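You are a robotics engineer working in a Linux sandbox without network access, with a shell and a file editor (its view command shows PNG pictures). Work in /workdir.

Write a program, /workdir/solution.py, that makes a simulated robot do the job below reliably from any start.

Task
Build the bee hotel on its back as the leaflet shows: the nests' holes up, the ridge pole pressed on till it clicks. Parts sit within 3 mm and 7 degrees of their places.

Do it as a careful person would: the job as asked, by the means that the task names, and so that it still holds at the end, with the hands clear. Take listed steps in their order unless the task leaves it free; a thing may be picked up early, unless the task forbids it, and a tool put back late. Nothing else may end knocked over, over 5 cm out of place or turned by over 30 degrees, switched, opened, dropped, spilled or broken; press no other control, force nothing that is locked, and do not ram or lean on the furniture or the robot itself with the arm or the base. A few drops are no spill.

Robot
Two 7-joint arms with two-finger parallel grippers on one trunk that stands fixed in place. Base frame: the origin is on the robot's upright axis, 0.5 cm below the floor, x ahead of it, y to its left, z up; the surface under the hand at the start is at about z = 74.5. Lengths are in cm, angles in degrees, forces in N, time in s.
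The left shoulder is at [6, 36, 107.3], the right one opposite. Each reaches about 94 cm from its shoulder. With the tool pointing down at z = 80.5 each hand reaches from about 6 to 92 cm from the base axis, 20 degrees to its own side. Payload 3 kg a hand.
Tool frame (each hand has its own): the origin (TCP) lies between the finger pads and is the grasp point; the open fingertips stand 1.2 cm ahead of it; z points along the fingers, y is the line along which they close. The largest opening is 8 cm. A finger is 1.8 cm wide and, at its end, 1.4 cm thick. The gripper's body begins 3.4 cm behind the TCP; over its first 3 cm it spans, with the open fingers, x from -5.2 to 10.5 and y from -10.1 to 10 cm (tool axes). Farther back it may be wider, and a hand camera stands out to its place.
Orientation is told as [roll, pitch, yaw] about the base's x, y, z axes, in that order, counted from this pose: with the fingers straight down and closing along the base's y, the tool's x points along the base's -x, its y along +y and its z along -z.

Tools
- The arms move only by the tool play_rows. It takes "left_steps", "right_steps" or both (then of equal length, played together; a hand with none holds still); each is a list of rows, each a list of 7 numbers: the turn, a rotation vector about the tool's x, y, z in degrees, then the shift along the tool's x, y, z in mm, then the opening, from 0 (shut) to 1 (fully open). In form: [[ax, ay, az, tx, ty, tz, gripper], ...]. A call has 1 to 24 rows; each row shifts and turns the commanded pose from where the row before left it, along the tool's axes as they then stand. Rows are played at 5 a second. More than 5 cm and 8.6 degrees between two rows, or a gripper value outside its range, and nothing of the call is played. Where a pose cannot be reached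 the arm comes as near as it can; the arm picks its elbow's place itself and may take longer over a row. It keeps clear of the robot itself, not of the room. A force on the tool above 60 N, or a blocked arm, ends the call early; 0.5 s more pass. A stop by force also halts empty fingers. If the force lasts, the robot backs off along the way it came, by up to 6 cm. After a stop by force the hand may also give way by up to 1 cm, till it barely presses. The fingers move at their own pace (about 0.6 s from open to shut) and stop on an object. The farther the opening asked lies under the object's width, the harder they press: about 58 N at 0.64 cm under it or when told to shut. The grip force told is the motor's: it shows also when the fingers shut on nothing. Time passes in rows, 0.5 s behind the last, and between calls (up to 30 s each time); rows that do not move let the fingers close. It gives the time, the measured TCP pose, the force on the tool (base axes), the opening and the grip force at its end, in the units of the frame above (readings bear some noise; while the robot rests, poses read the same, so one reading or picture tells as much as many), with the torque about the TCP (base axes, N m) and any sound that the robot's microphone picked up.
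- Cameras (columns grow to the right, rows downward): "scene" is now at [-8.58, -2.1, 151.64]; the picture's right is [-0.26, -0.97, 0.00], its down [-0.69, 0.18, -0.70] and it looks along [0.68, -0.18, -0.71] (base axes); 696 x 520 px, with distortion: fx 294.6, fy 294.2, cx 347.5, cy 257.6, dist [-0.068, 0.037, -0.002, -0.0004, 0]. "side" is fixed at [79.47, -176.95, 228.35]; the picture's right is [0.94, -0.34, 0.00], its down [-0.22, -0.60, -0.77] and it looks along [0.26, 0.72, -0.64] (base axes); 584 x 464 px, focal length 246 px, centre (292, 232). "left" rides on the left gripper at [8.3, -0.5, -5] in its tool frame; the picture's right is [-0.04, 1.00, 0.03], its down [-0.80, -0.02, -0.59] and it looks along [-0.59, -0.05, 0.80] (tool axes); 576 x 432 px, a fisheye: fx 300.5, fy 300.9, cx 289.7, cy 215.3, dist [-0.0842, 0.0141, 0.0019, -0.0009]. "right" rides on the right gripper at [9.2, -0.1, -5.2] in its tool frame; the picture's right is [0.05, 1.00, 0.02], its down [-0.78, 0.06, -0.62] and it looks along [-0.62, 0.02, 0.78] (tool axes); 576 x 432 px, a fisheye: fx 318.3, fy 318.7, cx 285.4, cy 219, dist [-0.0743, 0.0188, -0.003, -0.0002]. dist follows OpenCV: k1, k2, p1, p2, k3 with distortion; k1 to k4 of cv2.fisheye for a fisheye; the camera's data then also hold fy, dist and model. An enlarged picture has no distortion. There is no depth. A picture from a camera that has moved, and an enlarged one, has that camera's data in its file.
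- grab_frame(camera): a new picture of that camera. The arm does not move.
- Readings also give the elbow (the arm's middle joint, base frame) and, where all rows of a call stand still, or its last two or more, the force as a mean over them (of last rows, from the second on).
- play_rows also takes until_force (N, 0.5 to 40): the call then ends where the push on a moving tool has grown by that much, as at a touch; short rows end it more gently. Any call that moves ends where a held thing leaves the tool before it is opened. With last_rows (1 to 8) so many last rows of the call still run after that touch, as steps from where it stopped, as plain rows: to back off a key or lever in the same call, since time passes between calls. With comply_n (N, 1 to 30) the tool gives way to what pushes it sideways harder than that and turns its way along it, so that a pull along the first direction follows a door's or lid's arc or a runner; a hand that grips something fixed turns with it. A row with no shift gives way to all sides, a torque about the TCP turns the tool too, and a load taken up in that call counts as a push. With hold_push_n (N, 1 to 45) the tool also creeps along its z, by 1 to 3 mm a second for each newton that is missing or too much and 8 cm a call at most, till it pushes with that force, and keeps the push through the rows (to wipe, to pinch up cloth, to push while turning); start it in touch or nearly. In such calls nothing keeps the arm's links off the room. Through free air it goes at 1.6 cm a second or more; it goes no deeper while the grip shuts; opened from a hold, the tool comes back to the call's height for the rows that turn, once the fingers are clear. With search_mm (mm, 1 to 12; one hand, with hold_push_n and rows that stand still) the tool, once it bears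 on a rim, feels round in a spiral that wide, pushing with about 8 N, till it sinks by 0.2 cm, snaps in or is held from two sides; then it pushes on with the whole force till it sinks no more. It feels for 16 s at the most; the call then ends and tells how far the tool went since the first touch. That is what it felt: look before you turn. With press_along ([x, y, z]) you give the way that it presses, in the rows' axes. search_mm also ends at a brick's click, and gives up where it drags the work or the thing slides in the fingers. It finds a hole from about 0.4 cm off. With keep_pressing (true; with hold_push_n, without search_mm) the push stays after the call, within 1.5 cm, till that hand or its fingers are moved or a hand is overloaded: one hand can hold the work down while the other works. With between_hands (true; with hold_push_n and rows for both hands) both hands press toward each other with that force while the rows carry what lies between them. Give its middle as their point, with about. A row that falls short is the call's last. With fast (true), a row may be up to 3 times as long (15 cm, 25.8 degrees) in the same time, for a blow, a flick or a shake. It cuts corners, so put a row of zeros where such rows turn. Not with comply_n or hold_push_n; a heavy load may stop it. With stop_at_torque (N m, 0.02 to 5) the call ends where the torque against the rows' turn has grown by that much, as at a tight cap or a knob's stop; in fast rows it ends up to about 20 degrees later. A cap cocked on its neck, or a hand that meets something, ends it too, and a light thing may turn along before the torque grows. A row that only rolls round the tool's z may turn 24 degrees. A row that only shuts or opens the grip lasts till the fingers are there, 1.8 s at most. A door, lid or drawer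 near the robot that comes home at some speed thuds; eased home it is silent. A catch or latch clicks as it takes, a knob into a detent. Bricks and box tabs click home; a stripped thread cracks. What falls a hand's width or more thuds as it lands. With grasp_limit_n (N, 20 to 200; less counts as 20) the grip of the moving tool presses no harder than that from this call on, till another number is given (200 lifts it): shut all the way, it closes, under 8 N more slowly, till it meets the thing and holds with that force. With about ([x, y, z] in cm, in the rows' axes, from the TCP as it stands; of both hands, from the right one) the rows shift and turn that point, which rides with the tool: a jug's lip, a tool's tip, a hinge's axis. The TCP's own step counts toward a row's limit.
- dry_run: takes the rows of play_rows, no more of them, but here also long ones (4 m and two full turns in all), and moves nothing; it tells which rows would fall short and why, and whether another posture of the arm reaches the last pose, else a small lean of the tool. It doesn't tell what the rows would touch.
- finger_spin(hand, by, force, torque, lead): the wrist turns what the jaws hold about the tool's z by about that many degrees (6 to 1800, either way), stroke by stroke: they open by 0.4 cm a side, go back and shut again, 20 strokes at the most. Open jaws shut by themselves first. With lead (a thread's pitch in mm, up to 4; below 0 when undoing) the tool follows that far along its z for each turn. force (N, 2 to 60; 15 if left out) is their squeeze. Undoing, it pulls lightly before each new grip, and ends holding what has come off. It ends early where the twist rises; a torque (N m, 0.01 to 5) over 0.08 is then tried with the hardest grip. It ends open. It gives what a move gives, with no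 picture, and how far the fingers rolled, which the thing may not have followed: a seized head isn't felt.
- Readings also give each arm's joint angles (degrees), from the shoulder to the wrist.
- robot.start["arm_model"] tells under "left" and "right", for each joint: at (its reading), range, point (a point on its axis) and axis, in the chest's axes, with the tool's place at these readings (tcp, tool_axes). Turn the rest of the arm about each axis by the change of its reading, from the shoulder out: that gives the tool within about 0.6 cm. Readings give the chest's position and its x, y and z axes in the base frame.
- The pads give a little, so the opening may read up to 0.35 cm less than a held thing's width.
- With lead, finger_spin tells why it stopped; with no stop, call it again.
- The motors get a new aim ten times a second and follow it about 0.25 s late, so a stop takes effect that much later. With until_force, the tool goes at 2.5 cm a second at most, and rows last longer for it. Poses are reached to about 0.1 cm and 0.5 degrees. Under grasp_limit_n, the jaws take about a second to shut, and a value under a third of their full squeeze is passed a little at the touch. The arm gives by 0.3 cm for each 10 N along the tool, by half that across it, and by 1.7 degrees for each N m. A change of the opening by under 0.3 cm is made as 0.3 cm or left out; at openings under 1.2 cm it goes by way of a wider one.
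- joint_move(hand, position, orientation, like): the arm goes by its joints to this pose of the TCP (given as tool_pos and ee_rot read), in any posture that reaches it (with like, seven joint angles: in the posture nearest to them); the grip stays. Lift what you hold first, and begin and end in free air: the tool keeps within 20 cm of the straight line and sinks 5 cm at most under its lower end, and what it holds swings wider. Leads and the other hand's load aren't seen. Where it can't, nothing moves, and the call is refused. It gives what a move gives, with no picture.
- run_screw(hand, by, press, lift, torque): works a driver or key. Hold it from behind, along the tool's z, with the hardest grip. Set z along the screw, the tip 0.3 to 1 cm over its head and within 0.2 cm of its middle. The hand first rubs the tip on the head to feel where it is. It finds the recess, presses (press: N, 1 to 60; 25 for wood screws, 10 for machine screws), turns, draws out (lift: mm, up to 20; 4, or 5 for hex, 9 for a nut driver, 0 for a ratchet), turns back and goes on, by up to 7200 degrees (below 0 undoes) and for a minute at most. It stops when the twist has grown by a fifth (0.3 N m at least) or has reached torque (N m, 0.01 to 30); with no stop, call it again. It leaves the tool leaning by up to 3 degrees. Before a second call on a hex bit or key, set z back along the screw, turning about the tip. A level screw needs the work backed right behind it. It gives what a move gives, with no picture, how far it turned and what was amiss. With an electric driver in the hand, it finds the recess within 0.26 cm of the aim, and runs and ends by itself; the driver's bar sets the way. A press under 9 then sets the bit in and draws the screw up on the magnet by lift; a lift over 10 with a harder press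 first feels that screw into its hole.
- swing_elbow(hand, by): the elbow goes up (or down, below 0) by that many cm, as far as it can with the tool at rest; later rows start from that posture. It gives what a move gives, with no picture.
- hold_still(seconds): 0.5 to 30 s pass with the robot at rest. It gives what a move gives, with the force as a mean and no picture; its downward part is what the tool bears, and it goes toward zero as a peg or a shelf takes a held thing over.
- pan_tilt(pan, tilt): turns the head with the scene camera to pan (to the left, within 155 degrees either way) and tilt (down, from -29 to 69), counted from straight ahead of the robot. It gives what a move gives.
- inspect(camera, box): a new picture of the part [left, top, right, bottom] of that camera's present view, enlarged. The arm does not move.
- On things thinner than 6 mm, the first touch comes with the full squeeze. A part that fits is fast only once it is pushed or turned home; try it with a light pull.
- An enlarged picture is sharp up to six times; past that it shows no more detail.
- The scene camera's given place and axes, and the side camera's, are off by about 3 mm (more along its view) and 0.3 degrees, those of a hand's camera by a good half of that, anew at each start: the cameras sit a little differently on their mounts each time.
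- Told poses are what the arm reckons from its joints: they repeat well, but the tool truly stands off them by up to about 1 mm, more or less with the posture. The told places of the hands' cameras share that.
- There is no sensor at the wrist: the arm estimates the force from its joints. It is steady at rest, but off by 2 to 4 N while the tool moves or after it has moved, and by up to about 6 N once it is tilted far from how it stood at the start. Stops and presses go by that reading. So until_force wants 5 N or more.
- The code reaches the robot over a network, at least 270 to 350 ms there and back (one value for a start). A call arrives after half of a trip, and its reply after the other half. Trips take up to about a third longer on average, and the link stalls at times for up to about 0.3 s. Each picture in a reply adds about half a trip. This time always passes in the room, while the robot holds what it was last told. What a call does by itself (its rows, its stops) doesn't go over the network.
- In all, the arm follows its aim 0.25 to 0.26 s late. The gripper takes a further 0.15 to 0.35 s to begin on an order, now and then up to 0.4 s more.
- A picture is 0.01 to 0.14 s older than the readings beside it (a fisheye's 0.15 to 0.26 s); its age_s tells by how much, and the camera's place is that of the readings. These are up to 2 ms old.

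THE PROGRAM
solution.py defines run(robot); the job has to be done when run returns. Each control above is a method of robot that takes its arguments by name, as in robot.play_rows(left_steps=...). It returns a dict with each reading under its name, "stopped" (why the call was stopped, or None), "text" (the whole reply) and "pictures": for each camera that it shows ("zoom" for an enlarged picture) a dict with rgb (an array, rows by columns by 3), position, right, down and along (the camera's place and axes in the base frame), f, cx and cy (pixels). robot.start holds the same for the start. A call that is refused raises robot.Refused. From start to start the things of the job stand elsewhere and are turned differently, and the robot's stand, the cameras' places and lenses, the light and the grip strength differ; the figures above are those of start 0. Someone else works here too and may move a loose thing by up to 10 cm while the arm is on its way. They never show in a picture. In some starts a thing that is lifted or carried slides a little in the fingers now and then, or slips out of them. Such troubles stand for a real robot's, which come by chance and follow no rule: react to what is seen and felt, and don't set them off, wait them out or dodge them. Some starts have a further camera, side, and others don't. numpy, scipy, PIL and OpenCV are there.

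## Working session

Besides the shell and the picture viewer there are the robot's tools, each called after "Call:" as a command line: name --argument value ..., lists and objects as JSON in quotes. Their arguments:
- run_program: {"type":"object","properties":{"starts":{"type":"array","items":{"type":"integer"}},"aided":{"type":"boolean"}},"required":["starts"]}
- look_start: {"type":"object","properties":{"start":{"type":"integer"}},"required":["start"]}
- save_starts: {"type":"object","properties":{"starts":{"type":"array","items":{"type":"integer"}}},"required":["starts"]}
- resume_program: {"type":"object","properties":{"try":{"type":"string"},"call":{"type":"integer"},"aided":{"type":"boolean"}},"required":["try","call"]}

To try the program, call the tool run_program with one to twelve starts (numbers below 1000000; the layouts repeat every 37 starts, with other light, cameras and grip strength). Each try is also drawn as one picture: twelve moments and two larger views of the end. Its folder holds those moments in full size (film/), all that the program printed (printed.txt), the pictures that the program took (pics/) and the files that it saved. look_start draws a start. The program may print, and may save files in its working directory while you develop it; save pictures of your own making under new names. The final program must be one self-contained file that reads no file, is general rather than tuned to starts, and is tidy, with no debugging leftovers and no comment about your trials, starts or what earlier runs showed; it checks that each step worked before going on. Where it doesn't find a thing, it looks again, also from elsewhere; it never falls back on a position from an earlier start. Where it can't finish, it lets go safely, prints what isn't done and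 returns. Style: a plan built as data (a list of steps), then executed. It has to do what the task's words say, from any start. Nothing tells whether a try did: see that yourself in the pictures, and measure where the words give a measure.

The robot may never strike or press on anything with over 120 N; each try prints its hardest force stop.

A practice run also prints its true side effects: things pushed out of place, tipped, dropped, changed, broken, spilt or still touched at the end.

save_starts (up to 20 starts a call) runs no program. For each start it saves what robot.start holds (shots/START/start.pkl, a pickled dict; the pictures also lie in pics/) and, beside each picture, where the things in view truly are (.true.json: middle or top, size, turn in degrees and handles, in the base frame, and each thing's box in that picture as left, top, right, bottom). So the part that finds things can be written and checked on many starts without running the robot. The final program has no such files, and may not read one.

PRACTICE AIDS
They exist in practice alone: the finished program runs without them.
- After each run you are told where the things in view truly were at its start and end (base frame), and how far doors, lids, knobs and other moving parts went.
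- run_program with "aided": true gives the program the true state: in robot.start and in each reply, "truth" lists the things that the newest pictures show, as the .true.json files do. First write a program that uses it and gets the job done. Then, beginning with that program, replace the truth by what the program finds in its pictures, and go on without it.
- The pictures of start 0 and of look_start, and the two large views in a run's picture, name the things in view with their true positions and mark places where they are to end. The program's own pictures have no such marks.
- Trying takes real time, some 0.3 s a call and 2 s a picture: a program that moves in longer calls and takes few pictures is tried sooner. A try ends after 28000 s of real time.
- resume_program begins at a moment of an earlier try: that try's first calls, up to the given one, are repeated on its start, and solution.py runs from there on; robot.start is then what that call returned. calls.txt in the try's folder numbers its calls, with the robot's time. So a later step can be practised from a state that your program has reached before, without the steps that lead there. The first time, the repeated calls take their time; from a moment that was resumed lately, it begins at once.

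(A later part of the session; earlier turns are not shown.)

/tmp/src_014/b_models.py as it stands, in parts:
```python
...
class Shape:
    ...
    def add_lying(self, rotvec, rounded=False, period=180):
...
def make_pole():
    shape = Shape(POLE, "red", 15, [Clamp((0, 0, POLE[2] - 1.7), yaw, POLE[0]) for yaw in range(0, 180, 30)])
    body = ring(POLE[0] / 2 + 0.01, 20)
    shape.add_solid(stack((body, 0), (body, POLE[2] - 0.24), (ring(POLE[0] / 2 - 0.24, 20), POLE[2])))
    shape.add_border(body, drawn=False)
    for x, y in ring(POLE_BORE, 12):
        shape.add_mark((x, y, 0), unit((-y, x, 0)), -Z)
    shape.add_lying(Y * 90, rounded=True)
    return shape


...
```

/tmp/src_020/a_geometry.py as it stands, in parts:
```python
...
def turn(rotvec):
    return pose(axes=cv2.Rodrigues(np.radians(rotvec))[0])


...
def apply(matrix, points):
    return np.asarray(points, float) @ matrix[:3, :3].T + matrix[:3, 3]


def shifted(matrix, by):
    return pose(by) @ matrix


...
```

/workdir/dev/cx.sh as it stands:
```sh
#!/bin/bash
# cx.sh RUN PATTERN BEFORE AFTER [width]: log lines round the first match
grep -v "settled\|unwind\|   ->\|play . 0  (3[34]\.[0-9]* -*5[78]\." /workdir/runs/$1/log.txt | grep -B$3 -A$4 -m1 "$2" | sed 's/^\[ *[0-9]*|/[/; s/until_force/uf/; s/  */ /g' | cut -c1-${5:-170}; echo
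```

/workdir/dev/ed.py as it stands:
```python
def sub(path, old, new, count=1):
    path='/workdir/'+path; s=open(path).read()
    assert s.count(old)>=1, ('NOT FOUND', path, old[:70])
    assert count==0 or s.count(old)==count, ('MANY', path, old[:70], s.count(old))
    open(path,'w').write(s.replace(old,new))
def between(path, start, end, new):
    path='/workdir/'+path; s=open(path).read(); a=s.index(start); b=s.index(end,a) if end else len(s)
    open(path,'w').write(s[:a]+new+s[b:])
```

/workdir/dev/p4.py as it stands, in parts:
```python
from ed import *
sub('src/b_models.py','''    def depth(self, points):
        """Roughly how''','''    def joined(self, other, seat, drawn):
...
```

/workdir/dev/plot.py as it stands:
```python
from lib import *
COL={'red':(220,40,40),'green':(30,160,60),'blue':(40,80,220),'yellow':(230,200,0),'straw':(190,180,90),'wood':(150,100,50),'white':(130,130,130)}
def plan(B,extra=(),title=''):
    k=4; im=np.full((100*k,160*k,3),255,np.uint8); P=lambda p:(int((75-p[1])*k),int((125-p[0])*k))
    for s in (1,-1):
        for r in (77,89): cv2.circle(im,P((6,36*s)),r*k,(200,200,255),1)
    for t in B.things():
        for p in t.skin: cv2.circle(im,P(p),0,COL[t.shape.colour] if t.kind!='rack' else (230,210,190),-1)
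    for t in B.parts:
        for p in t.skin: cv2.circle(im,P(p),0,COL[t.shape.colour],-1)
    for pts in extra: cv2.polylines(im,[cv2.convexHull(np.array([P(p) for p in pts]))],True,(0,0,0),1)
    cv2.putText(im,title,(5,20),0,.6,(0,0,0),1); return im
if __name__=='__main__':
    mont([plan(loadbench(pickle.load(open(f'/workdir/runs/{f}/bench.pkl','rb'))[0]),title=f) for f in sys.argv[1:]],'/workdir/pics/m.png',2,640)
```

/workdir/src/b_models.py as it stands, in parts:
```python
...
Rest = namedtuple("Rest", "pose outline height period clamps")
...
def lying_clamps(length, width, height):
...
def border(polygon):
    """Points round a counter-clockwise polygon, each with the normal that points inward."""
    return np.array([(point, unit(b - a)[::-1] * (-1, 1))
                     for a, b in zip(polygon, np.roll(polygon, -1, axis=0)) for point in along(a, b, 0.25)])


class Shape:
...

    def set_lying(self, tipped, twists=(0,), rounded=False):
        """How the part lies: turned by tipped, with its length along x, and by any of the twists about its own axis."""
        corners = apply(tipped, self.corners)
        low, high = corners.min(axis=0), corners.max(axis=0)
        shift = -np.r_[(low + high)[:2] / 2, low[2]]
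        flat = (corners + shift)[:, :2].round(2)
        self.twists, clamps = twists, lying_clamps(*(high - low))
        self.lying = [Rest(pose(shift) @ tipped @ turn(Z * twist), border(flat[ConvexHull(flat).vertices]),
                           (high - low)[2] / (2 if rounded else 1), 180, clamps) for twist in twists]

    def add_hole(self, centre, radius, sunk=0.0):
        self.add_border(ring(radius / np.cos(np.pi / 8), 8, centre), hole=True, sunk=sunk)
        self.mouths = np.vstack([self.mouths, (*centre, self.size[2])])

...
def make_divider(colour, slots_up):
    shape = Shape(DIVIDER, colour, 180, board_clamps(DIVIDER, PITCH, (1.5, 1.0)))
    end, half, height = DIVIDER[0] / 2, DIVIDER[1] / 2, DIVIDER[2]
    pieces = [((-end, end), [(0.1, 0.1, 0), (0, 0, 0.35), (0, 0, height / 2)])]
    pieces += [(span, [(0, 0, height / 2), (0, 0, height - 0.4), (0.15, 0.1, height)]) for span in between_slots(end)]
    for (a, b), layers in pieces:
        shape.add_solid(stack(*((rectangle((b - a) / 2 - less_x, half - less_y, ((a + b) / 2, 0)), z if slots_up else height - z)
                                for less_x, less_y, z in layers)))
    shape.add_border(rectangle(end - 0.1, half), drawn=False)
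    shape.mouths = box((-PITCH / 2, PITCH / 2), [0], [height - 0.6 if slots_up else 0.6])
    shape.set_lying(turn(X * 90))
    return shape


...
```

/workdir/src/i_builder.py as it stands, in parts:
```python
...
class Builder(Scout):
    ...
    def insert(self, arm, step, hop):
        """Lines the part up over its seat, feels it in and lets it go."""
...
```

```bash
cd /workdir && cat src/i_builder.py; cat dev/hooks.py; cat dev/show.py dev/lib.py
```

```text
# ---------------------------------------------------------------------------- building

ATTEMPTS = 8
SQUEEZE = 0.6         # the jaws press with full force when asked to shut by this much more
SIDE_GIVE = 0.02      # how far the hand has to yield for each newton that pushes it sideways
CLICK_TRAVEL = 0.9    # the last stretch of the pole's way, which takes a firm push
# The part that was put in last, and the tool pose from which it is checked.
Placed = namedtuple("Placed", "step part arm tool")


class Builder(Scout):
    """Carries out the plan."""

    placed = None

    def reach_for(self, thing, grip, opening):
        """Looks at a thing from close above, and lowers the fingers to their place; gives the picture."""
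        arm = grip.arm

        def above(by):
            return shifted(thing.at @ inverse(grip.hold), Z * by)

        arm.asked = min(FULL_OPENING, opening)
        self.travel(arm, above(5), meeting=self.holder(thing))
        view = arm.look()
        thing.at = self.refit(thing, [view], self.plays(thing))
        if arm.can_go(above(0)) and arm.feel(above(3.5), above(0)):
            arm.settle(above(0), within=0.12)
        if gap(arm.tool, above(0)) > 0.4:
            raise Setback(f"the fingers did not get down beside the {thing.kind}")
        return view

    def shove(self, part, hop):
        arm, way = hop.grip.arm, hop.goal[:3, 3] - part.at[:3, 3]
        self.reach_for(part, hop.grip, 0.0)
        arm.feel(shifted(arm.tool, way + 1.5 * unit(way)), force=12)
        part.at = hop.goal
        arm.rise(6)

    def grasp(self, thing, grip):
        arm, width = grip.arm, grip.clamp.width * thing.scale
        view = self.reach_for(thing, grip, width + grip.clamp.slack)
        twists = [turn(Z * twist) for twist in (thing.shape.twists if thing.stands else [0])]
        twist = max(twists, key=lambda twist: match(thing.copy(thing.at @ twist), view, self.screens(thing)).edges)
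        arm.open_to(0)
        if abs(arm.opening + 0.1 - width) > 0.2 + (0.55 if grip.clamp.cost >= ROUGH else 0.08) * width:
            arm.open_to(max(width, arm.opening) + PICK_GAP)
            raise Lost(f"the fingers missed the {thing.kind}", thing)
        arm.asked = max(0.0, arm.opening - SQUEEZE)
        hold = grip.hold @ inverse(thing.at) @ swung(thing, grip) @ twist
        clamp = Clamp(grip.clamp.tips, grip.clamp.yaw, (arm.opening + 0.1) / thing.scale, grip.clamp.cost)
        arm.load, arm.grip = thing, Grip(0.0, arm, hold, clamp)

    def pick(self, part, grip):
        arm, giver = grip.arm, self.holder(part)
        self.grasp(part, grip)
        part.rack = None
        if giver:
            self.let_go(giver, PICK_GAP)
            giver.move(giver.tool @ pose(-Z * 14), stride=2.0)
        else:
            arm.rise(2.5)
        if grip.clamp.cost >= ROUGH:
            part.at = self.refit(part, [arm.look()], TURNED, pose(arm.tool[:3, 3]))
            arm.grip = arm.grip._replace(hold=inverse(arm.tool) @ part.at)

    def let_go(self, arm, clear_by):
        arm.load = None
        arm.open_to(arm.opening + 0.1 + clear_by)

    def sits_as_known(self, arm, views):
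        """Sees how the load sits in the fingers; if it has slid far, its way has to be planned anew."""
        part, before = arm.load, arm.grip.hold
        part.at = self.refit(part, views, IN_FINGERS, arm.tool)
        arm.grip = arm.grip._replace(hold=inverse(arm.tool) @ part.at)
        slid = gap(inverse(before), inverse(arm.grip.hold)) > 0.45 or angle_between(before, arm.grip.hold) > 4
        self.wary |= slid
        return not slid

    def carry(self, arm, goal):
        for _ in range(2):
            self.travel(arm, goal @ inverse(arm.grip.hold))
            if self.sits_as_known(arm, [arm.look()]):
                break

    def set_down(self, arm, goal):
        self.carry(arm, shifted(goal, Z * 2))
        arm.settle(shifted(goal @ inverse(arm.grip.hold), Z * 1.5), within=0.15)
        arm.feel(shifted(goal @ inverse(arm.grip.hold), -Z * (3.0 if self.wary else 0.15)), force=6, stride=0.2)
        self.let_go(arm, PICK_GAP)
        arm.rise(4)

    def insert(self, arm, step, hop):
        """Lines the part up over its seat, feels it in and lets it go."""
        bench, part, arm.heard_click = self.bench, arm.load, False

        def over_seat(height, aside=0.0):
            return bench.in_shell(shifted(hop.goal, Z * (height - FLOOR) + aside * step.seat[:3, 1]))

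        def tool_at(*place):
            return over_seat(*place) @ inverse(arm.grip.hold)

        def left_to(height):
            return part.at[2, 3] - over_seat(height)[2, 3]

        top = FLOOR + ROOF[2] + 1.0
        self.travel(arm, tool_at(top, 4 * bool(step.aside)))
        if not self.sits_as_known(arm, self.views_at_shell(arm, part)):
            return
        way = [tool_at(height, step.aside) for height in (top - 0.3, step.entry + 0.5)]
        if not arm.can_go(tool_at(FLOOR + hop.short)) or not arm.feel(*way):
            raise Setback(f"the {part.kind} did not get down to its seat")
        if not self.sits_as_known(arm, self.views_at_shell(arm, part)):
            return
        arm.settle(tool_at(step.entry + 0.35))
        if not arm.feel(shifted(arm.tool, -Z * left_to(step.entry - 0.7)), force=6, stride=0.15):
            arm.push_down(9, search_mm=3)
            if left_to(step.entry - 0.5) > 0 or angle_between(part.at, over_seat(FLOOR)) > 2.5:
                raise Setback(f"the {part.kind} did not find its way in")
        end = FLOOR + max(hop.short, CLICK_TRAVEL * step.clicks)
        for force, within in ((12, 0.05), (25, 0.4)):
            if left_to(end) > within:
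                arm.feel(shifted(arm.tool, -Z * (left_to(end) + 0.15 * (end == FLOOR))), force=force, stride=0.3)
        if left_to(end) > 1.0:
            raise Setback(f"the {part.kind} stuck on its way down")
        self.let_go(arm, SNUG_GAP if step.snug else RELEASE_GAP)
        part.seat, part.at = hop.goal, over_seat(FLOOR)
        self.placed = Placed(step, part, arm, shifted(arm.tool, Z * 5))
        arm.rise(5)

    def press(self, arm, part, clicks):
        """Presses a part home with the shut fingers; tells how far it is felt to stand proud."""
        top = part.place((*part.shape.corners[:, :2].mean(axis=0), part.shape.size[2]))
        tools = [turn(-less * lean_of(arm.tool)) @ arm.tool for less in (0, 0.4, 0.7, 1)]
        tools = [shifted(tool, top - apply(tool, (np.clip(-6 * tool[2, 0], -0.9, 0.9), 0, FINGERTIP))) for tool in tools]
        planner = Planner(self.bench, self.arms, part)
        home = [tool for tool in tools if tool is tools[0] or planner.strain(arm, tool, 0.0) < 2.5][-1]
        arm.asked = 0.0
        arm.move(shifted(home, Z * 3.3), stride=0.5)
        arm.settle(shifted(home, Z * 3.0))
        arm.feel(shifted(home, -Z * 0.7), stride=0.25)
        idle = arm.read("force")
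        for force in (20, 35, 45, 45, 45) if clicks else (20, 35):
            if not arm.heard_click and (clicks or arm.tool[2, 3] > home[2, 3] + 0.1):
                arm.push_down(force, aside=SIDE_GIVE * (arm.read("force") - idle) * (1, 1, 0))
        proud = arm.tool[2, 3] - home[2, 3]
        arm.rise(3.5)
        return proud

    def height_over_seat(self, arm, part):
        """How far a part is seen to stand proud of its seat; NaN if it is not seen there."""
        views = self.views_at_shell(arm, part)
        try:
            seen = self.refit(part, views, IN_SEAT, part.at)
        except Lost:
            return np.nan
        return (apply(seen, part.shape.corners) - apply(part.at, part.shape.corners))[:, 2].max()

    def make_fast(self, step, part, arm, tool):
        """Checks that a part is home, by sight and, unless it clearly is, by pressing on it."""
        if gap(arm.tool, tool) > 1:
            self.travel(arm, tool)
        if step.clicks or not self.height_over_seat(arm, part) < 0.18:
            felt, seen = self.press(arm, part, step.clicks), self.height_over_seat(arm, part)
            if felt < -0.45 and np.isnan(seen):
                part.seat = self.placed = None
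                raise Lost(f"the {part.kind} is not in its seat", part)
            if np.fmin(felt, seen) > 0.25 or step.clicks and not arm.heard_click and np.fmax(felt, seen) > 0.1:
                raise Setback(f"the {part.kind} does not go home")

    def next_move(self, step):
        """The part to carry next for a step, and its hop."""
        for arm in self.arms:
            if arm.load:
                planner = Planner(self.bench, self.arms, arm.load)
                hop = (arm.load.kind == step.kind and planner.next_hop(step, arm.grip)) or planner.aside(arm.grip)
                if not hop:
                    raise Setback(f"there is no free place for the {arm.load.kind}")
                return arm.load, hop
        for part in self.bench.loose(step.kind):
            if not part.known_way_up:
                self.find_way_up(part)
        part, hop = next_move(self.bench, self.arms, step)
        if not hop:
            raise Lost(f"no {step.kind} is to be had")
        return part, hop

    def build(self, step):
        """One step of the plan, from wherever its part is now."""
        for _ in range(14):
            if self.placed and self.placed.step is step:
                return self.make_fast(*self.placed)
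            part, hop = self.next_move(step)
            arm = hop.grip.arm
            if hop.to == "shove":
                self.shove(part, hop)
            elif not arm.load:
                self.pick(part, hop.grip)
                if part.kind != step.kind:
                    self.set_down(arm, hop.goal)
            elif hop.to == "table":
                self.set_down(arm, hop.goal)
            elif hop.to == "hand":
                self.carry(arm, hop.goal)
                self.pick(part, hop.next)
            else:
                self.insert(arm, step, hop)
        raise Setback(f"the {step.kind} got no nearer to its seat")

    def put_aside(self, part, keep_free=np.zeros((0, 3))):
        """Stands a part on a free spot, from the hand or from where it is."""
        for _ in range(2):
            arm = self.holder(part)
            hop = Planner(self.bench, self.arms, part, keep_free).aside(arm and arm.grip)
            if not hop:
                raise Setback(f"there is no free place for the {part.kind}")
            if arm:
                return self.set_down(arm, hop.goal)
            self.pick(part, hop.grip)

    def free_hands(self):
        for arm in self.arms:
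            if arm.load:
                self.put_aside(arm.load)

    def give_up(self, arm):
        """Lowers whatever the hand holds till it rests, over a free spot if there is one, and lets it go."""
        for x, y in Planner(self.bench, self.arms, arm.load).free_spots(count=100):
            tool = tool_pose((x, y, self.bench.table + 12), heading(arm.outward((x, y, 0))))
            if arm.reaches(shifted(tool, -Z * 10)):
                self.travel(arm, tool)
                break
        arm.feel(shifted(arm.tool, Z * (self.bench.table + 1.5 - arm.tool[2, 3])), force=6)
        self.let_go(arm, 2 * PICK_GAP)
        arm.rise(8)

    def place_shell(self, steps):
        """Slides the shell to where these steps are in reach, if they are not."""
        bench = self.bench
        self.free_hands()
        drag = plan_drag(bench, self.arms, steps)
        if drag:
            arm = drag.grip.arm
            for part in drag.in_the_way:
                self.put_aside(part, drag.swept)
            self.grasp(bench.shell, drag.grip)
            arrived = arm.feel(*(at @ inverse(drag.grip.hold) for at in drag.way), force=25, stride=1.0)
            self.let_go(arm, PICK_GAP)
            arm.rise(8)
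            self.check_shell(arm.look())
            if not arrived:
                raise Lost("the shell met something on its way")

    def recover(self, trouble):
        """Takes the working hand clear after a setback, and looks round afresh if something is lost."""
        bench, thing = self.bench, trouble.thing
        for arm in self.arms:
            arm.play([])
            if not thing:
                arm.mishaps.append(arm.tool)
            if arm.tool[2, 3] < bench.table + 16:
                arm.rise(min(7, bench.table + 17 - arm.tool[2, 3]))
            if arm.wound_up():
                self.park(arm)
            if thing and thing is arm.load:
                self.give_up(arm)
        if thing in bench.parts and thing.seat is None:
            bench.forget(thing)
        if isinstance(trouble, Lost):
            self.survey()

    def insist(self, action, *arguments):
        """Does something, and again after a setback; after every third one, a load is put down for a fresh grip."""
        trouble = None
        for attempt in range(ATTEMPTS):
            self.wary = bool(trouble) and not isinstance(trouble, Lost)
            try:
                if trouble:
                    self.recover(trouble)
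                if attempt % 3 == 0:
                    self.free_hands()
                return action(*arguments)
            except Setback as setback:
                trouble = setback
        raise trouble

    def prepare(self):
        self.insist(self.survey)
        self.insist(self.place_shell, PLAN)
        for arm in self.arms:
            if not arm.gauged:
                self.insist(self.gauge, arm)

    def stand_clear(self):
        for action, arm in itertools.product((self.give_up, self.park), self.arms):
            try:
                if arm.load or action == self.park:
                    action(arm)
            except (Setback, arm.robot.Refused) as trouble:
                print(f"The hands may not be clear: {trouble}.")


def run(robot):
    builder, left = Builder(robot), list(PLAN)
    try:
        builder.prepare()
        while left:
            builder.insist(builder.build, left[0])
            left.pop(0)
        print("The bee hotel is built.")
    except (Setback, robot.Refused) as trouble:
        print(f"Stopped, as {trouble}. Not built in: {', '.join(step.kind for step in left)}.")
    builder.stand_clear()

# ---- dev hooks
import pickle as _pk, time as _time, os as _os
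np.set_printoptions(precision=2, suppress=True, linewidth=170)
_LOG = open('log.txt', 'w'); _N = [0]; _T0 = _time.time(); _LAST = {'t': 0}
def log(*a): print('[%4.0f|%4.0f]' % (_time.time() - _T0, _LAST['t']), *a, file=_LOG, flush=True)
def desc(T): return '(%.2f %.2f %.2f|yaw %.1f tilt %.1f)' % (*T[:3, 3], heading(T[:3, 0]), np.degrees(np.arccos(np.clip(T[2, 2], -1, 1))))
_look = Arm.look
_STATE = [lambda: None]; _BENCH=[]
def _dlook(self, points=None, tag=None):
    v = _look(self, points); v.number = _N[0]; _N[0] += 1
    p = dict(v.picture); p['rgb'] = cv2.imencode('.png', np.asarray(p['rgb']))[1]
    _pk.dump(dict(picture=p, side=self.side, tool=v.tool, opening=v.opening, lens_fix=self.lens_fix, tag=tag, state=_STATE[0](), joints=self.read('joint angles')), open('v%03d.pkl' % v.number, 'wb'))
    return v
Arm.look = _dlook
def _state(B):
    f=lambda t: t and (t.kind,t.at,t.scale,t.shape.size[0],t.seat,B.racks.index(t.rack) if t.rack in B.racks else None)
    return dict(table=B.table,shell=f(B.shell),leaflet=f(B.leaflet),parts=[f(t) for t in B.parts],racks=[f(t) for t in B.racks],footprints=B.footprints)
_binit = Bench.__init__
def _dbinit(self):
    _binit(self); _BENCH[:]=[self]; _STATE[0]=lambda: _state(self)
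Bench.__init__ = _dbinit
_play = Arm.play
def _dplay(self, rows, **o):
    ok=_play(self, rows, **o); r=self.reply; _LAST['t']=r['t']
    extra={k:v for k,v in r.items() if not k.startswith(('left_','right_','chest','head')) and 'joints allow' not in k and k not in ('t','text','pictures','stopped')}
    if o or not ok or extra or not rows: log('    play',self.side[0],len(rows),{k:v for k,v in o.items() if k!='press_along'} or '',desc(self.tool@POINTING_DOWN),'F',self.read('force'),'open',self.read('opening'),(r['stopped'] or '').split(': ',1)[-1].split(';')[0].replace('the force on the tool changed by as much as was asked','TOUCH'),{k:v for k,v in extra.items() if 'stopped' not in k} or '')
    return ok
Arm.play=_dplay

if 'Builder' in globals():
    def _wrap(cls,name,before=None,after=None):
        f=getattr(cls,name)
        def g(self,*a,**k):
            if before: before(self,*a,**k)
            try: r=f(self,*a,**k)
            except Setback as e:
                if not hasattr(e,'told'): e.told=1; log('!!',name,'v%d'%(_N[0]-1),type(e).__name__,e)
                raise
            if after: after(self,r,*a,**k)
            return r
        setattr(cls,name,g)
    def _rel(a,b): return '%s %s'%((inverse(a)@b)[:3,3],turn_between(a,b).round(1))
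    def _refit(self,r,thing,views,plays,frame=None):
        o=self.bench.things(but=thing)+[Hand(a.tool,a.opening) for a in self.arms if a.load]; f=pose(thing.middle) if frame is None else frame
        log('  refit',thing.kind,'v%d'%views[0].number,_rel(f,r@inverse(thing.at)@f),*[('%s %d'%(np.array(match(thing.copy(r),v,o)),len(v.edges(thing.copy(r),o).points))) for v in views])
    _wrap(Scout,'call_witness',after=lambda s,r,h,p: log('  witness',s.witness and (desc(s.witness.tool@POINTING_DOWN),s.witness.read('joint angles'))))
    _wrap(Arm,'unwind',before=lambda s,g: log('  unwind',s.side,s.read('joint angles')),after=lambda s,r,g: log('   ->',s.read('joint angles')))
    _wrap(Scout,'refit',after=_refit)
    _wrap(Scout,'gauge',after=lambda s,r,arm: log('gauge',arm.side,desc(s.bench.shell.at),round(s.bench.shell.scale,4),_rel(np.eye(4),arm.lens_fix)))
    def _surveyed(s,r):
        log('survey done; missing',s.bench.missing())
        if not _os.path.exists('bench.pkl'): _pk.dump((_state(s.bench),{a.side:a.lens_fix for a in s.arms}),open('bench.pkl','wb'))
    _wrap(Scout,'survey',after=_surveyed)
    _wrap(Builder,'build',before=lambda s,step: log('STEP',[k for k,p in enumerate(PLAN) if p is step],step.kind))
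    _wrap(Planner,'next_hop',after=lambda s,h,step,held=None: s.bench is _BENCH[0] and log('  hop',s.part.middle,h and (h.to,h.grip.arm.side,'cost %.1f short %.2f'%(h.cost,h.short),'pitch %.0f'%np.degrees(np.arcsin(np.clip((s.part.at@inverse(h.grip.hold))[2,0],-1,1))),desc(h.goal))))
    _wrap(Arm,'settle',after=lambda s,r,goal,**k: log('    settled',_rel(goal,s.tool)))
    _wrap(Builder,'let_go',before=lambda s,arm,c: log('  let go at',desc(inverse(s.bench.shell.at)@arm.load.at),'F',arm.read('force')))
    _wrap(Builder,'recover',before=lambda s,t: log('!!! RECOVER',type(t).__name__,t))
    _wrap(Builder,'height_over_seat',after=lambda s,r,arm,part: log('  proud %.2f'%r))
    _wrap(Builder,'press',after=lambda s,r,*a: log('  felt %.2f'%r))
    _wrap(Builder,'put_aside',before=lambda s,part,*a: log('  aside',part.kind,part.middle))
    _wrap(Builder,'give_up',before=lambda s,a: log('  give up'))
    _wrap(Scout,'find_way_up',after=lambda s,r,pole: log('  bore',pole.known_way_up,desc(pole.at)))
    _pd=plan_drag
    def plan_drag(b,a,s):
        d=_pd(b,a,s); log('drag',d and (desc(b.shell.at),desc(d.way[-1]),d.grip.arm.side,[p.kind for p in d.in_the_way])); return d
    _run=run
    def run(robot):
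        try: _run(robot); log('END')
        except Exception:
            import traceback; log('CRASH',traceback.format_exc()); print('CRASH')

from lib import *
# show.py RUN n n nr RUN n ... : views with the model as known then ('r': raw)
ims=[]
for a in sys.argv[1:]:
    if 'start' in a: folder='/workdir/runs/'+a; continue
    n=int(a.rstrip('r')); vs,arms=loadviews(folder,[n],fix=True); v=vs[-1]; B=loadbench(v.d['state'])
    ims.append(draw(v,[] if a.endswith('r') else [t for t in B.things() if t.kind not in('rack','leaflet')],B.racks)); cv2.putText(ims[-1],folder[-3:]+' '+a,(5,25),0,.8,(255,255,0),2)
cols=3 if len(ims)>4 else min(2,len(ims)); h=max(i.shape[0] for i in ims); ims=[np.pad(i,((0,h-i.shape[0]),(0,0),(0,0))) for i in ims]; ims+=[ims[0]*0]*(-len(ims)%cols)
cv2.imwrite('/workdir/pics/m.png',np.vstack([np.hstack(ims[k:k+cols]) for k in range(0,len(ims),cols)])[...,::-1])
import glob,json,sys,time,os,pickle,types
sys.path.insert(0,'/workdir/dev')
from mont import mont
for _f in sorted(glob.glob('/workdir/src/[a-y]_*.py')): exec(compile(open(_f).read(),_f,'exec'))
np.set_printoptions(precision=2,suppress=True,linewidth=160)
class FakeArm:
    def __init__(s): s.lens_fix=np.eye(4)
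class NoHand:
    def hides(s,e,p): return np.zeros(len(p),bool)
def oldview(png,arm):
    c=json.load(open(png[:-4]+'.json')); c['rgb']=cv2.imread(png)[...,::-1].copy()
    told=pose(c['position'],np.column_stack([c[k] for k in ('right','down','along')]))
    told[:3,:3]=Rotation.from_matrix(told[:3,:3]).as_matrix()
    v=View(c,arm,told@pose((0,0,-60)),8.); v.name=png; return v
def truth(s):
    seen={}
    for f in glob.glob(f'/workdir/shots/{s%37}/pics/*.true.json'):
        for t in json.load(open(f))['things']: seen[(t['name'],tuple(t['centre']))]=t
    return list(seen.values())
def nearest(view,px,n,w):
    o,c=view.crossings(px,n,w); i=np.arange(len(px)),(c*np.exp(-(o/w)**2)).argmax(1); return o[i],c[i]
def draw(view,things,others=(),k=1,crop=False,gamma=.7):
    im=(255*(np.asarray(view.picture['rgb'])/255.)**gamma).astype('uint8')
    im=cv2.resize(im,None,fx=k,fy=k,interpolation=cv2.INTER_CUBIC); al=[]
    for t in things:
        p,px,n,_,_=view.edges(t,[o for o in [*things,*others] if o is not t])
        if not len(p): continue
        off,cl=nearest(view,px,n,3)
        for q,o,c in zip(px,off,cl):
            cv2.circle(im,tuple(np.round(((q+.5)*k-.5)*16).astype(int).tolist()),22,(0,255,255) if abs(o)<1.2 and c>.4 else (255,0,255),-1,cv2.LINE_AA,4)
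        al.append(px)
    if crop and al:
        a=np.vstack(al)*k; c=(a.min(0)+a.max(0))/2; r=np.ptp(a,axis=0).max()/2+12*k
        im=cv2.getRectSubPix(im,(int(2*r),int(2*r)),tuple(map(float,c)))
    return im
def desc(T): return '(%.2f %.2f %.2f | yaw %.1f tilt %.1f)'%(*T[:3,3],heading(T[:3,0]),np.degrees(np.arccos(np.clip(T[2,2],-1,1))))

class OffArm(Arm):
    def __init__(s,side):
        s.side=side; s.sign=1 if side=='left' else -1; s.shoulder=np.array([6,36*s.sign,107.3]); s.lens_fix=np.eye(4); s.asked=8.; s.load=None; s.mishaps=[]
def loadviews(folder,numbers=None,fix=False):
    arms={h:OffArm(h) for h in ('left','right')}; out=[]
    fs=sorted(glob.glob(folder+'/**/v[0-9][0-9][0-9].pkl',recursive=True))
    for f in fs:
        n=int(f[-7:-4])
        if numbers is not None and n not in numbers and n>1: continue
        d=pickle.load(open(f,'rb')); d['picture']['rgb']=cv2.imdecode(d['picture']['rgb'],1); a=arms[d['side']]
        v=View(d['picture'],a,d['tool'],d['opening']); v.number=n; v.tag=d['tag']; v.d=d
        if not hasattr(a,'sight'): a.sight=v
        if fix: a.lens_fix=d['lens_fix']
        if numbers is None or n in numbers: out.append(v)
    return out,arms

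def loadbench(st,B=None):
    B=B or Bench(); mk=lambda t: Thing(t[0],B.shapes[t[0]],t[1],t[2]) if t else None
    B.table=st['table']; B.shell=mk(st['shell']); B.leaflet=mk(st['leaflet']); B.parts=[]; B.footprints=st['footprints']
    B.racks=[Thing('rack',B.cheeks['roof board' if t[3]<10 else 'white divider'],t[1],t[2]) for t in st['racks']]
    for t in st['parts']:
        p=mk(t); p.seat=t[4]; p.rack=B.racks[t[5]] if t[5] is not None else None; B.parts.append(p)
    return B
```

```bash
cd /workdir && ls runs | tail -12; dev/cx.sh 023_start234 'slipped' 12 6 200 | head -40; cd dev && python show.py 023_start234 105 106 108r 109r 110r 111r
```

```text
022_start230
022_start231
023_start234
023_start235
023_start237
023_start238
023_start239
023_start240
023_start241
023_start242
023_start244
L
[ 783] play r 11 {'uf': 12} (65.60 -7.73 81.20|yaw 93.0 tilt 0.4) F [ 0.7 -0.4 1.3] open 3.6 
[ 783] let go at (-4.61 4.48 1.66|yaw 0.1 tilt 0.3) F [ 0.7 -0.4 1.3]
[ 784] play r 0 (65.60 -7.73 81.20|yaw 93.0 tilt 0.4) F [ 0.7 -0.4 1.6] open 4.32 
[ 787] refit hotel v105 [ 0.04 -0.03 0.01] [-0. -0. -0.] [0.68 0.97 0.99] 368
[ 787] refit drilled log v105 [ 0.06 -0.02 0.04] [ 0. 0.1 -0.5] [0.74 1. 0.66] 121
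[ 787] proud 0.04
[ 787] STEP [13] gable block
[ 787] hop [80.96 23.26 76.09] ('seat', 'left', 'cost 4.7 short 1.75', 'pitch -0', '(0.00 10.23 1.40|yaw 0.0 tilt 0.0)')
[ 800] refit gable block v106 [0.27 0.64 0.04] [-0. 0. 0.2] [0.92 0.98 1. ] 191
[ 805] play l 12 {'uf': 8.0} (81.29 23.87 78.25|yaw -21.6 tilt 0.3) F [-0.2 0. 2.1] open 5.3 
[ 807] play l 0 (81.29 23.88 78.25|yaw -21.6 tilt 0.4) F [-0.1 0.1 1.9] open 3.78 
[ 809] hop [81.3 23.88 78.62] ('seat', 'left', 'cost 4.8 short 1.75', 'pitch 0', '(0.00 10.23 1.40|yaw 0.0 tilt 0.0)')
[ 809] !! build v106 Lost the gable block slipped out of the fingers
[ 809] !!! RECOVER Lost the gable block slipped out of the fingers
[ 812] play l 0 (80.31 22.59 86.87|yaw -22.2 tilt 0.2) F [-0.3 1.1 0.3] open 3.12 
[ 961] survey done; missing {'gable block': 1}
[ 961] STEP [13] gable block
[ 961] !! build v136 Lost no gable block is to be had
[ 961] !!! RECOVER Lost no gable block is to be had
```

View /workdir/pics/m.png

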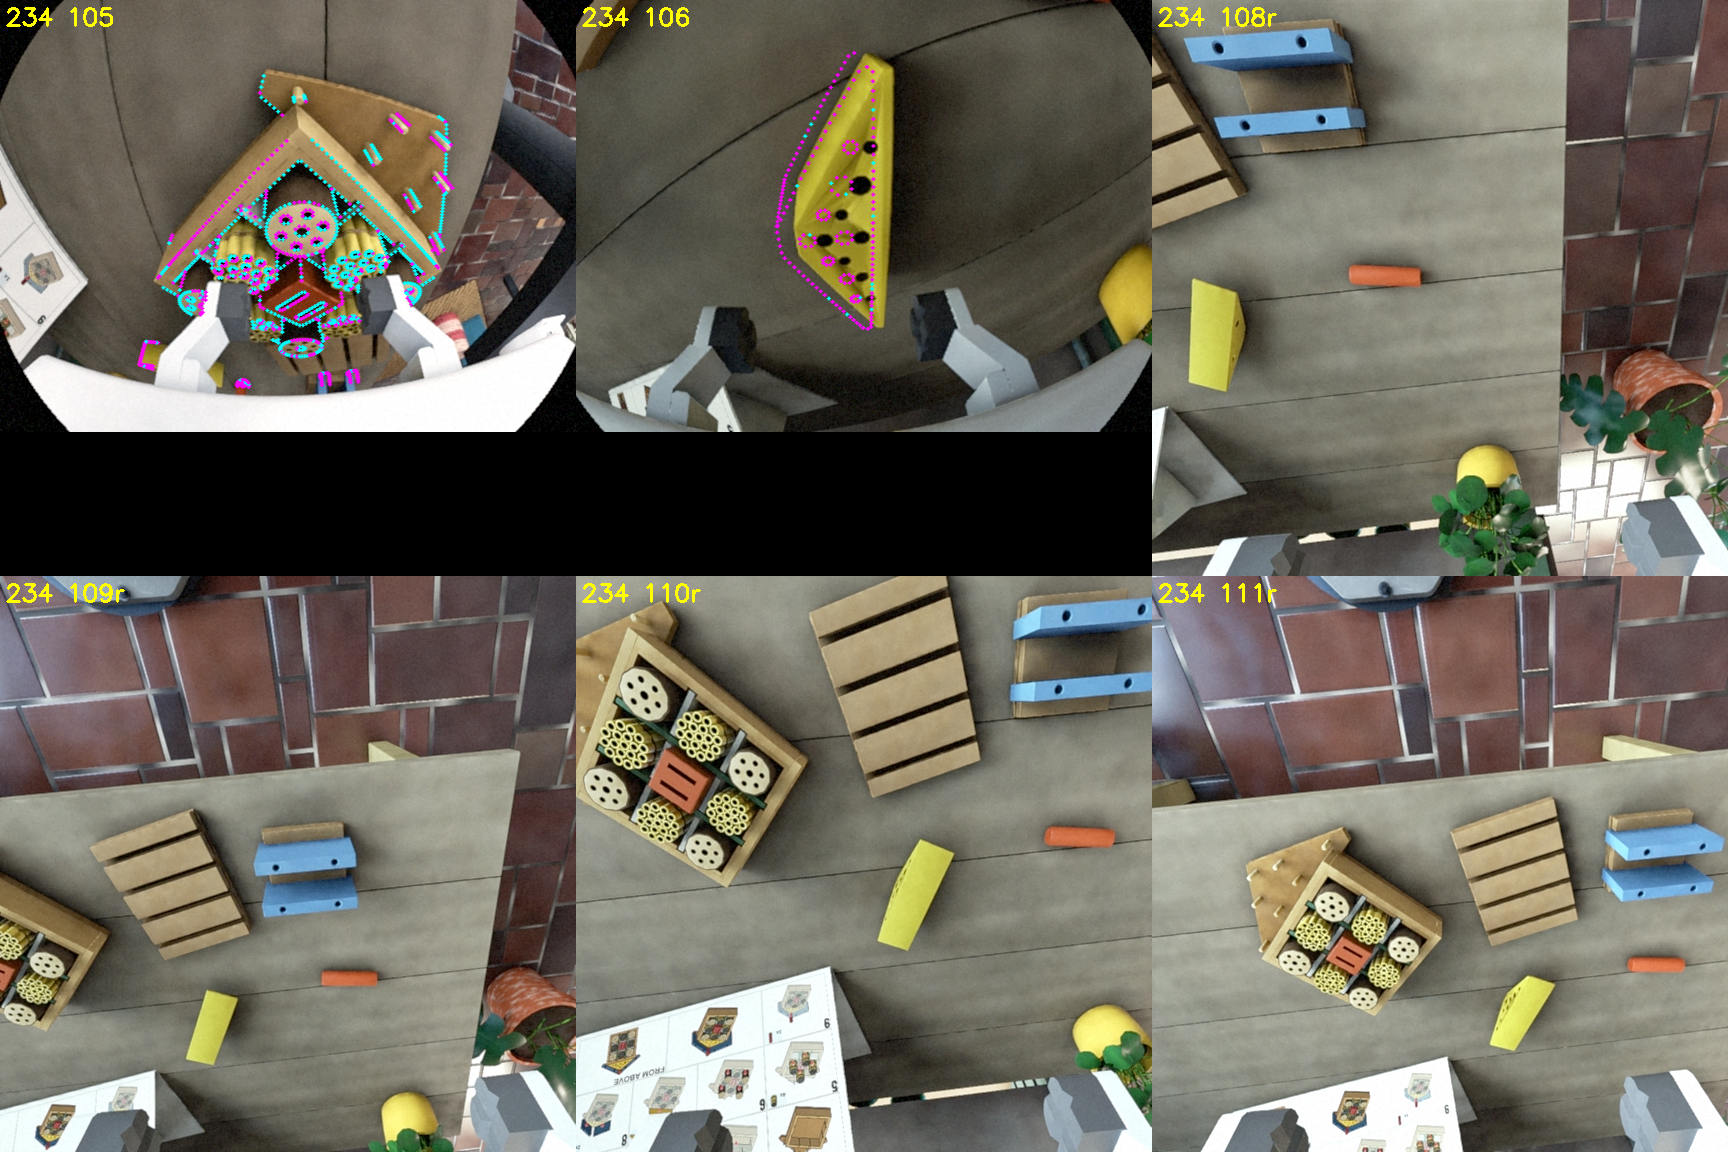

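```bash
cd /workdir && cat dev/ev.sh; for f in $(ls -d runs/0*/); do l=$(find $f -name log.txt | head -1); [ -n "$l" ] && awk -v r=$(basename $f) '/RECOVER.*slipped/{k=$0; sub(/.*Lost the /,"",k); sub(/ slipped.*/,"",k); t=$0; sub(/\].*/,"",t); sub(/.*\|/,"",t); w=1} w&&/survey done/{m=$0; sub(/.*missing/,"",m); print r, t, k, m; w=0}' $l; done
```

```text
#!/bin/bash
# ev.sh PREFIX [max]: the setbacks of each try of a batch, repeats folded
for d in /workdir/runs/$1*; do echo "== $(basename $d)"; grep '\] !! \|CRASH' $d/log.txt | sed 's/^\[ *[0-9]*| *\([0-9]*\)\] !! [a-z_]* /\1 /; s/Setback //' | awk '{k=$0; sub(/^[0-9]* v[0-9]* /,"",k); if(k==p){printf " +%s",$2} else {printf "%s%s",(NR>1?"\n":""),$0}; p=k} END{print ""}' | cut -c1-170 | head -${2:-14}; done
015_start115  533 drilled log  {}
015_start115  652 drilled log  {}
017_start150  551 cane bundle  {}
017_start150  807 drilled log  {}
017_start153  402 cane bundle  {}
019_start153 1004 ridge pole  {}
020_start191  176 drilled log  {}
020_start191  883 drilled log  {}
020_start195  462 green divider  {}
020_start195 1055 gable block  {}
020_start196  523 nest block  {}
020_start199 1190 ridge pole  {'ridge pole': 1}
020_start206  809 roof board  {}
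022_start225  706 cane bundle  {}
023_start234  809 gable block  {'gable block': 1}
023_start241  978 ridge pole  {}
```

```bash
cd /workdir && dev/ev.sh 022; dev/ev.sh 023 | cut -c1-160; cat dev/t27.py; cat dev/mkresume.py; cat dev/t34.py
```

```text
== 022_start225
706 v85 Lost the cane bundle slipped out of the fingers
== 022_start226
660 v82 the cane bundle did not find its way in
689 v86 the cane bundle stuck on its way down +v88
1158 v144 Lost the ridge pole is not where it should be
== 022_start230
495 v67 Lost the nest block is not where it should be
== 022_start231
400 v60 Lost the fingers missed the nest block
== 023_start234
809 v106 Lost the gable block slipped out of the fingers
961 v136 Lost no gable block is to be had +v166 +v196 +v226 +v256 +v286 +v316
== 023_start235

== 023_start237

== 023_start238

== 023_start239
835 v104 Lost the gable block is not where it should be
== 023_start240
150 v24 Lost the drilled log is not where it should be
== 023_start241
978 v125 Lost the ridge pole slipped out of the fingers
== 023_start242

== 023_start244

# find_parts on the logged survey views, against the truth
from lib import *
for r in sys.argv[1:]:
    f='/workdir/runs/'+r; st,fx=pickle.load(open(f+'/bench.pkl','rb'))
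    vs,arms=loadviews(f,range(2,16)); vs=[v for v in vs if v.picture.get('model')!='fisheye'][:10]
    for h in arms: arms[h].lens_fix=fx[h]
    B=loadbench(st); old=B.parts; B.parts=[]; B.racks=[]; t0=time.time(); B.find_parts(vs)
    new=[p for p in B.parts if not any(o.kind==p.kind and np.linalg.norm(o.middle-p.middle)<1 for o in old)]
    gone=[p for p in old if not any(o.kind==p.kind and np.linalg.norm(o.middle-p.middle)<1 for o in B.parts)]
    print(r,len(vs),'%.0fs'%(time.time()-t0),B.missing(),'new',[(p.kind,p.middle) for p in new],'gone',[(p.kind,p.middle) for p in gone],flush=True)
# mkresume.py RUN VIEW STEP NSTEPS: builds solution.py that goes on from the bench as known at that view; prints the call number
import sys,pickle,base64,glob,subprocess,re
run,n,k,cnt=sys.argv[1],int(sys.argv[2]),int(sys.argv[3]),int(sys.argv[4]); fix={}
for i in range(n,-1,-1):
    d=pickle.load(open(f'/workdir/runs/{run}/v{i:03d}.pkl','rb')); fix.setdefault(d['side'],d['lens_fix'])
    if i==n: st=d['state']
    if len(fix)==2: break
open('/workdir/dev/x_resume.py','w').write(f'''
import base64 as _b
def _prepare(self):
    st,fix=_pk.loads(_b.b64decode({base64.b64encode(pickle.dumps((st,fix)))!r})); B=self.bench
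    mk=lambda t: Thing(t[0],B.shapes[t[0]],t[1],t[2]) if t else None
    B.table=st['table']; B.shell=mk(st['shell']); B.leaflet=mk(st['leaflet']); B.parts=[]; B.footprints=st['footprints']
    B.racks=[Thing('rack',B.cheeks['roof board' if t[3]<10 else 'white divider'],t[1],t[2]) for t in st['racks']]
    for t in st['parts']:
        p=mk(t); p.seat=t[4]; p.rack=B.racks[t[5]] if t[5] is not None else None; B.parts.append(p)
    for a in self.arms: a.lens_fix=fix[a.side]; a.gauged=True; a.asked=a.opening
Builder.prepare=_prepare
PLAN=PLAN[{k}:{k+cnt}]
''')
subprocess.run(['/workdir/dev/build.sh','dev/hooks.py','dev/x_resume.py',*sys.argv[5:]])
looks=[l for l in open(f'/workdir/runs/{run}/calls.txt') if 'grab_frame' in l or 'inspect' in l]
print('call',looks[n].strip())
# why has a loose part no grips?  t34.py RUN VIEW KIND
from lib import *
from plot import plan
vs,arms=loadviews('/workdir/runs/'+sys.argv[1],[int(sys.argv[2])]); B=loadbench(vs[0].d['state']); arms=list(arms.values())
p=B.loose(sys.argv[3])[0]; p.known_way_up=True; P=Planner(B,arms,p); rows=[]
for c,hold,cl in holds(p.shape,p.resting,p.scale):
    for a in arms:
        T=p.at@inverse(hold)
        if a.stretch(T)<FULL_STRETCH+1 and abs(a.roll(T))<150:
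            f,b=clearance(a,T,min(8,cl.width*p.scale+PICK_GAP),P.cloud); r=P.room(swung(p,Grip(0,a,hold,cl)))
            rows.append((-min(FULL_STRETCH-a.stretch(T),f*3-.1,b-.3,r-.4),'%s c%.0f tips%s ask%s pitch %.0f stretch %.1f f %.2f b %.2f room %.2f'%(a.side[0],cl.cost,np.array(cl.tips),cl.askew[2],np.degrees(np.arcsin(T[2,0])),a.stretch(T),f,b,r)))
for r in sorted(rows)[:14]: print(r[1])
step=[s for s in PLAN if s.kind==p.kind][0]; h=P.next_hop(step); print(h and (h.to,h.cost,desc(h.goal)))
mont([plan(B,[p.copy(h.goal).skin] if h and h.to!='seat' else [])],'/workdir/pics/m.png',1,700)
```

```bash
cd /workdir && cp -r src /tmp/src_023 && dev/cx.sh 020_start195 'RECOVER.*gable' 0 16 180 | cut -c1-180; cat dev/ed.py; cat dev/plot.py | head -20; dev/cx.sh 020_start199 'RECOVER.*slipped' 3 6 180 | cut -c1-180
```

```text
[1055] !!! RECOVER Lost the gable block slipped out of the fingers
[1059] play r 0 (46.02 -32.02 81.39|yaw -20.6 tilt 0.4) F [ 0.8 -0.2 -0.1] open 3.53 
[1114] survey done; missing {}
[1114] STEP [13] gable block
[1114] hop [ 45.95 -31.01 76.75] ('seat', 'right', 'cost 4.2 short 1.75', 'pitch -0', '(0.00 10.23 1.40|yaw 0.0 tilt 0.0)')
[1129] refit gable block v138 [ 0.16 -0.12 0.01] [ 0. 0. -0.2] [0.98 0.95 1. ] 188
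[1133] play r 11 {'uf': 8.0} (46.12 -31.08 78.88|yaw -25.6 tilt 0.1) F [0.6 0.5 1.9] open 5.6 
[1136] play r 0 (46.12 -31.10 78.88|yaw -25.6 tilt 0.4) F [0.3 0. 1.9] open 4.09 
[1137] hop [ 46.05 -31.08 79.18] ('seat', 'right', 'cost 4.3 short 1.75', 'pitch 0', '(0.00 10.23 1.40|yaw 0.0 tilt 0.0)')
[1144] refit hotel v139 [-0.09 -0.02 0.06] [ 0. 0. -0.] [0.79 0.98 0.62] 274
[1144] refit gable block v139 [-0.05 0.03 -0.01] [0. 0.1 0.1] [0.88 0.98 0.97] 187
[1151] play r 19 {'uf': 8.0} (62.88 -0.56 83.50|yaw -7.8 tilt 0.4) F [ 0.7 -0.2 1.6] open 4.09 
[1151] refit hotel v140 [ 0.06 -0.03 0.06] [0. 0. 0.] [0.71 0.97 0.45] 126
[1151] refit gable block v140 [-0.03 -0.02 -0. ] [0. 0.1 0.2] [0.88 0.97 0.97] 186
[1156] play r 8 {'uf': 6} (62.84 -1.14 82.30|yaw -7.3 tilt 0.3) F [0.8 0.2 1.2] open 4.09 
[1157] play r 1 {'uf': 12} (62.87 -1.17 82.16|yaw -7.3 tilt 0.2) F [0.7 0.2 1.3] open 4.09 
[1157] let go at (0.06 10.34 3.22|yaw 0.2 tilt 0.3) F [0.7 0.2 1.3]

def sub(path, old, new, count=1):
    path='/workdir/'+path; s=open(path).read()
    assert s.count(old)>=1, ('NOT FOUND', path, old[:70])
    assert count==0 or s.count(old)==count, ('MANY', path, old[:70], s.count(old))
    open(path,'w').write(s.replace(old,new))
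def between(path, start, end, new):
    path='/workdir/'+path; s=open(path).read(); a=s.index(start); b=s.index(end,a) if end else len(s)
    open(path,'w').write(s[:a]+new+s[b:])
from lib import *
COL={'red':(220,40,40),'green':(30,160,60),'blue':(40,80,220),'yellow':(230,200,0),'straw':(190,180,90),'wood':(150,100,50),'white':(130,130,130)}
def plan(B,extra=(),title=''):
    k=4; im=np.full((100*k,160*k,3),255,np.uint8); P=lambda p:(int((75-p[1])*k),int((125-p[0])*k))
    for s in (1,-1):
        for r in (77,89): cv2.circle(im,P((6,36*s)),r*k,(200,200,255),1)
    for t in B.things():
        for p in t.skin: cv2.circle(im,P(p),0,COL[t.shape.colour] if t.kind!='rack' else (230,210,190),-1)
    for t in B.parts:
        for p in t.skin: cv2.circle(im,P(p),0,COL[t.shape.colour],-1)
    for pts in extra: cv2.polylines(im,[cv2.convexHull(np.array([P(p) for p in pts]))],True,(0,0,0),1)
    cv2.putText(im,title,(5,20),0,.6,(0,0,0),1); return im
if __name__=='__main__':
    mont([plan(loadbench(pickle.load(open(f'/workdir/runs/{f}/bench.pkl','rb'))[0]),title=f) for f in sys.argv[1:]],'/workdir/pics/m.png',2,640)
[1186] refit ridge pole v133 [-0.51 -1.29 -0.22] [-0.6 -0.2 -2.2] [0.86 0.96 0.56] 47
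[1186] hop [41.03 12.46 78.01] ('table', 'right', 'cost 6.3 short 0.00', 'pitch 24', '(62.02 -27.51 75.68|yaw 120.0 tilt 90.0)')
[1190] !! build v133 Lost the ridge pole slipped out of the fingers
[1190] !!! RECOVER Lost the ridge pole slipped out of the fingers
[1194] play r 0 (42.83 15.54 86.49|yaw -112.2 tilt 23.5) F [-2. 1.1 1.9] open 1.34 
[1415] survey done; missing {'ridge pole': 1}
[1415] STEP [16] ridge pole
[1415] !! build v163 Lost no ridge pole is to be had
[1415] !!! RECOVER Lost no ridge pole is to be had
[1424] play r 0 (42.95 -19.98 117.02|yaw 0.0 tilt 0.0) F [-1.5 2.6 3.2] open 7.99 
```

```bash
cd /workdir && cat > /tmp/e1.py <<'EOF'
import sys; sys.path.insert(0,'/workdir/dev')
from ed import *
between('src/b_models.py','    def set_lying(','    def add_hole','''    def add_lying(self, tipped, twists=(0,), rounded=False):
        """A way to lie: turned by tipped, with the length along x, and by any of the twists about the part's own axis."""
        corners = apply(tipped, self.corners)
        low, high = corners.min(axis=0), corners.max(axis=0)
        laid = shifted(tipped, -np.r_[(low + high)[:2] / 2, low[2]])
        flat = apply(laid, self.corners)[:, :2].round(2)
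        outline, height = border(flat[ConvexHull(flat).vertices]), (high - low)[2] / (2 if rounded else 1)
        self.twists, clamps = twists, lying_clamps(apply(laid, self.skin))
        self.rests += [Rest(laid @ turn(Z * (twist + more)), outline, height, 180, clamps)
                       for more in range(0, 360, self.period) for twist in twists]

''')
sub('src/b_models.py','shape.set_lying(','shape.add_lying(',0)
EOF
sed -n 1,5p src/b_models.py; grep -n "\.lying\|\.rests\|\.upright\|\.outline\|\.clamps" src/*.py | cut -c1-170
```

```text
# ---------------------------------------------------------------------------- the kit's parts
# Sizes are for a kit of scale 1; the scale of the kit at hand is measured.  A part's origin is
# the middle of its underside.  The shell's is under the middle of its box, with y to the ridge.

FLOOR, RIM, PEG_TOP = 1.4, 5.8, 4.0
src/b_models.py:58:        self.size, self.colour, self.period, self.clamps = np.array(size), colour, period, list(clamps)
src/b_models.py:61:        self.outline = np.zeros((0, 2, 2))  # the top face's border: point, and normal into the face
src/b_models.py:64:        self.lying, self.twists = [], (0,)
src/b_models.py:68:        return Rest(np.eye(4), self.outline, self.size[2], self.period, self.clamps)
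src/b_models.py:72:        return [self.upright, *self.lying]
src/b_models.py:100:        self.outline = np.vstack([self.outline, border(polygon) * [[1], [-1 if hole else 1]]])
src/b_models.py:111:        self.lying = [Rest(pose(shift) @ tipped @ turn(Z * twist), border(flat[ConvexHull(flat).vertices]),
src/b_models.py:153:        shape.clamps += [Clamp(apply(side, ((INNER + OUTER) / 2, y, RIM - 2)), 90 * quarter, OUTER - INNER, bool(y))
src/b_models.py:188:    shape.clamps += askew(shape.clamps, Z, [20])
src/b_models.py:237:    shape.clamps += slopes + askew(deep + slopes, X, (14, 25)) + askew(deep, Z, (12, 24)) + askew(slopes, Z, (15, 30))
src/b_models.py:332:        return int(np.argmax([rest.pose[2, :3] @ self.at[2, :3] for rest in self.shape.rests]))
src/b_models.py:336:        return self.shape.rests[self.resting]
src/c_vision.py:213:    points, normals = (rest.outline @ (1, 1j)).T
src/e_bench.py:122:                 for found in spot(shape, shape.upright, view, self.table, scales, area_seen(view, self.table + RIM), 2)]
src/e_bench.py:159:        rests = [(shape.upright, RACK_FLOOR * scale)] * (kind in RACKED) + [(rest, 0) for rest in shape.rests[:2]]
src/g_planner.py:39:    rest, found = shape.rests[resting], []
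src/g_planner.py:40:    for clamp, flip, pitch in itertools.product(rest.clamps, (-90, 90), PITCHES):
src/g_planner.py:156:        length, width = np.ptp(part.rest.outline[:, 0], axis=0) * part.scale
```

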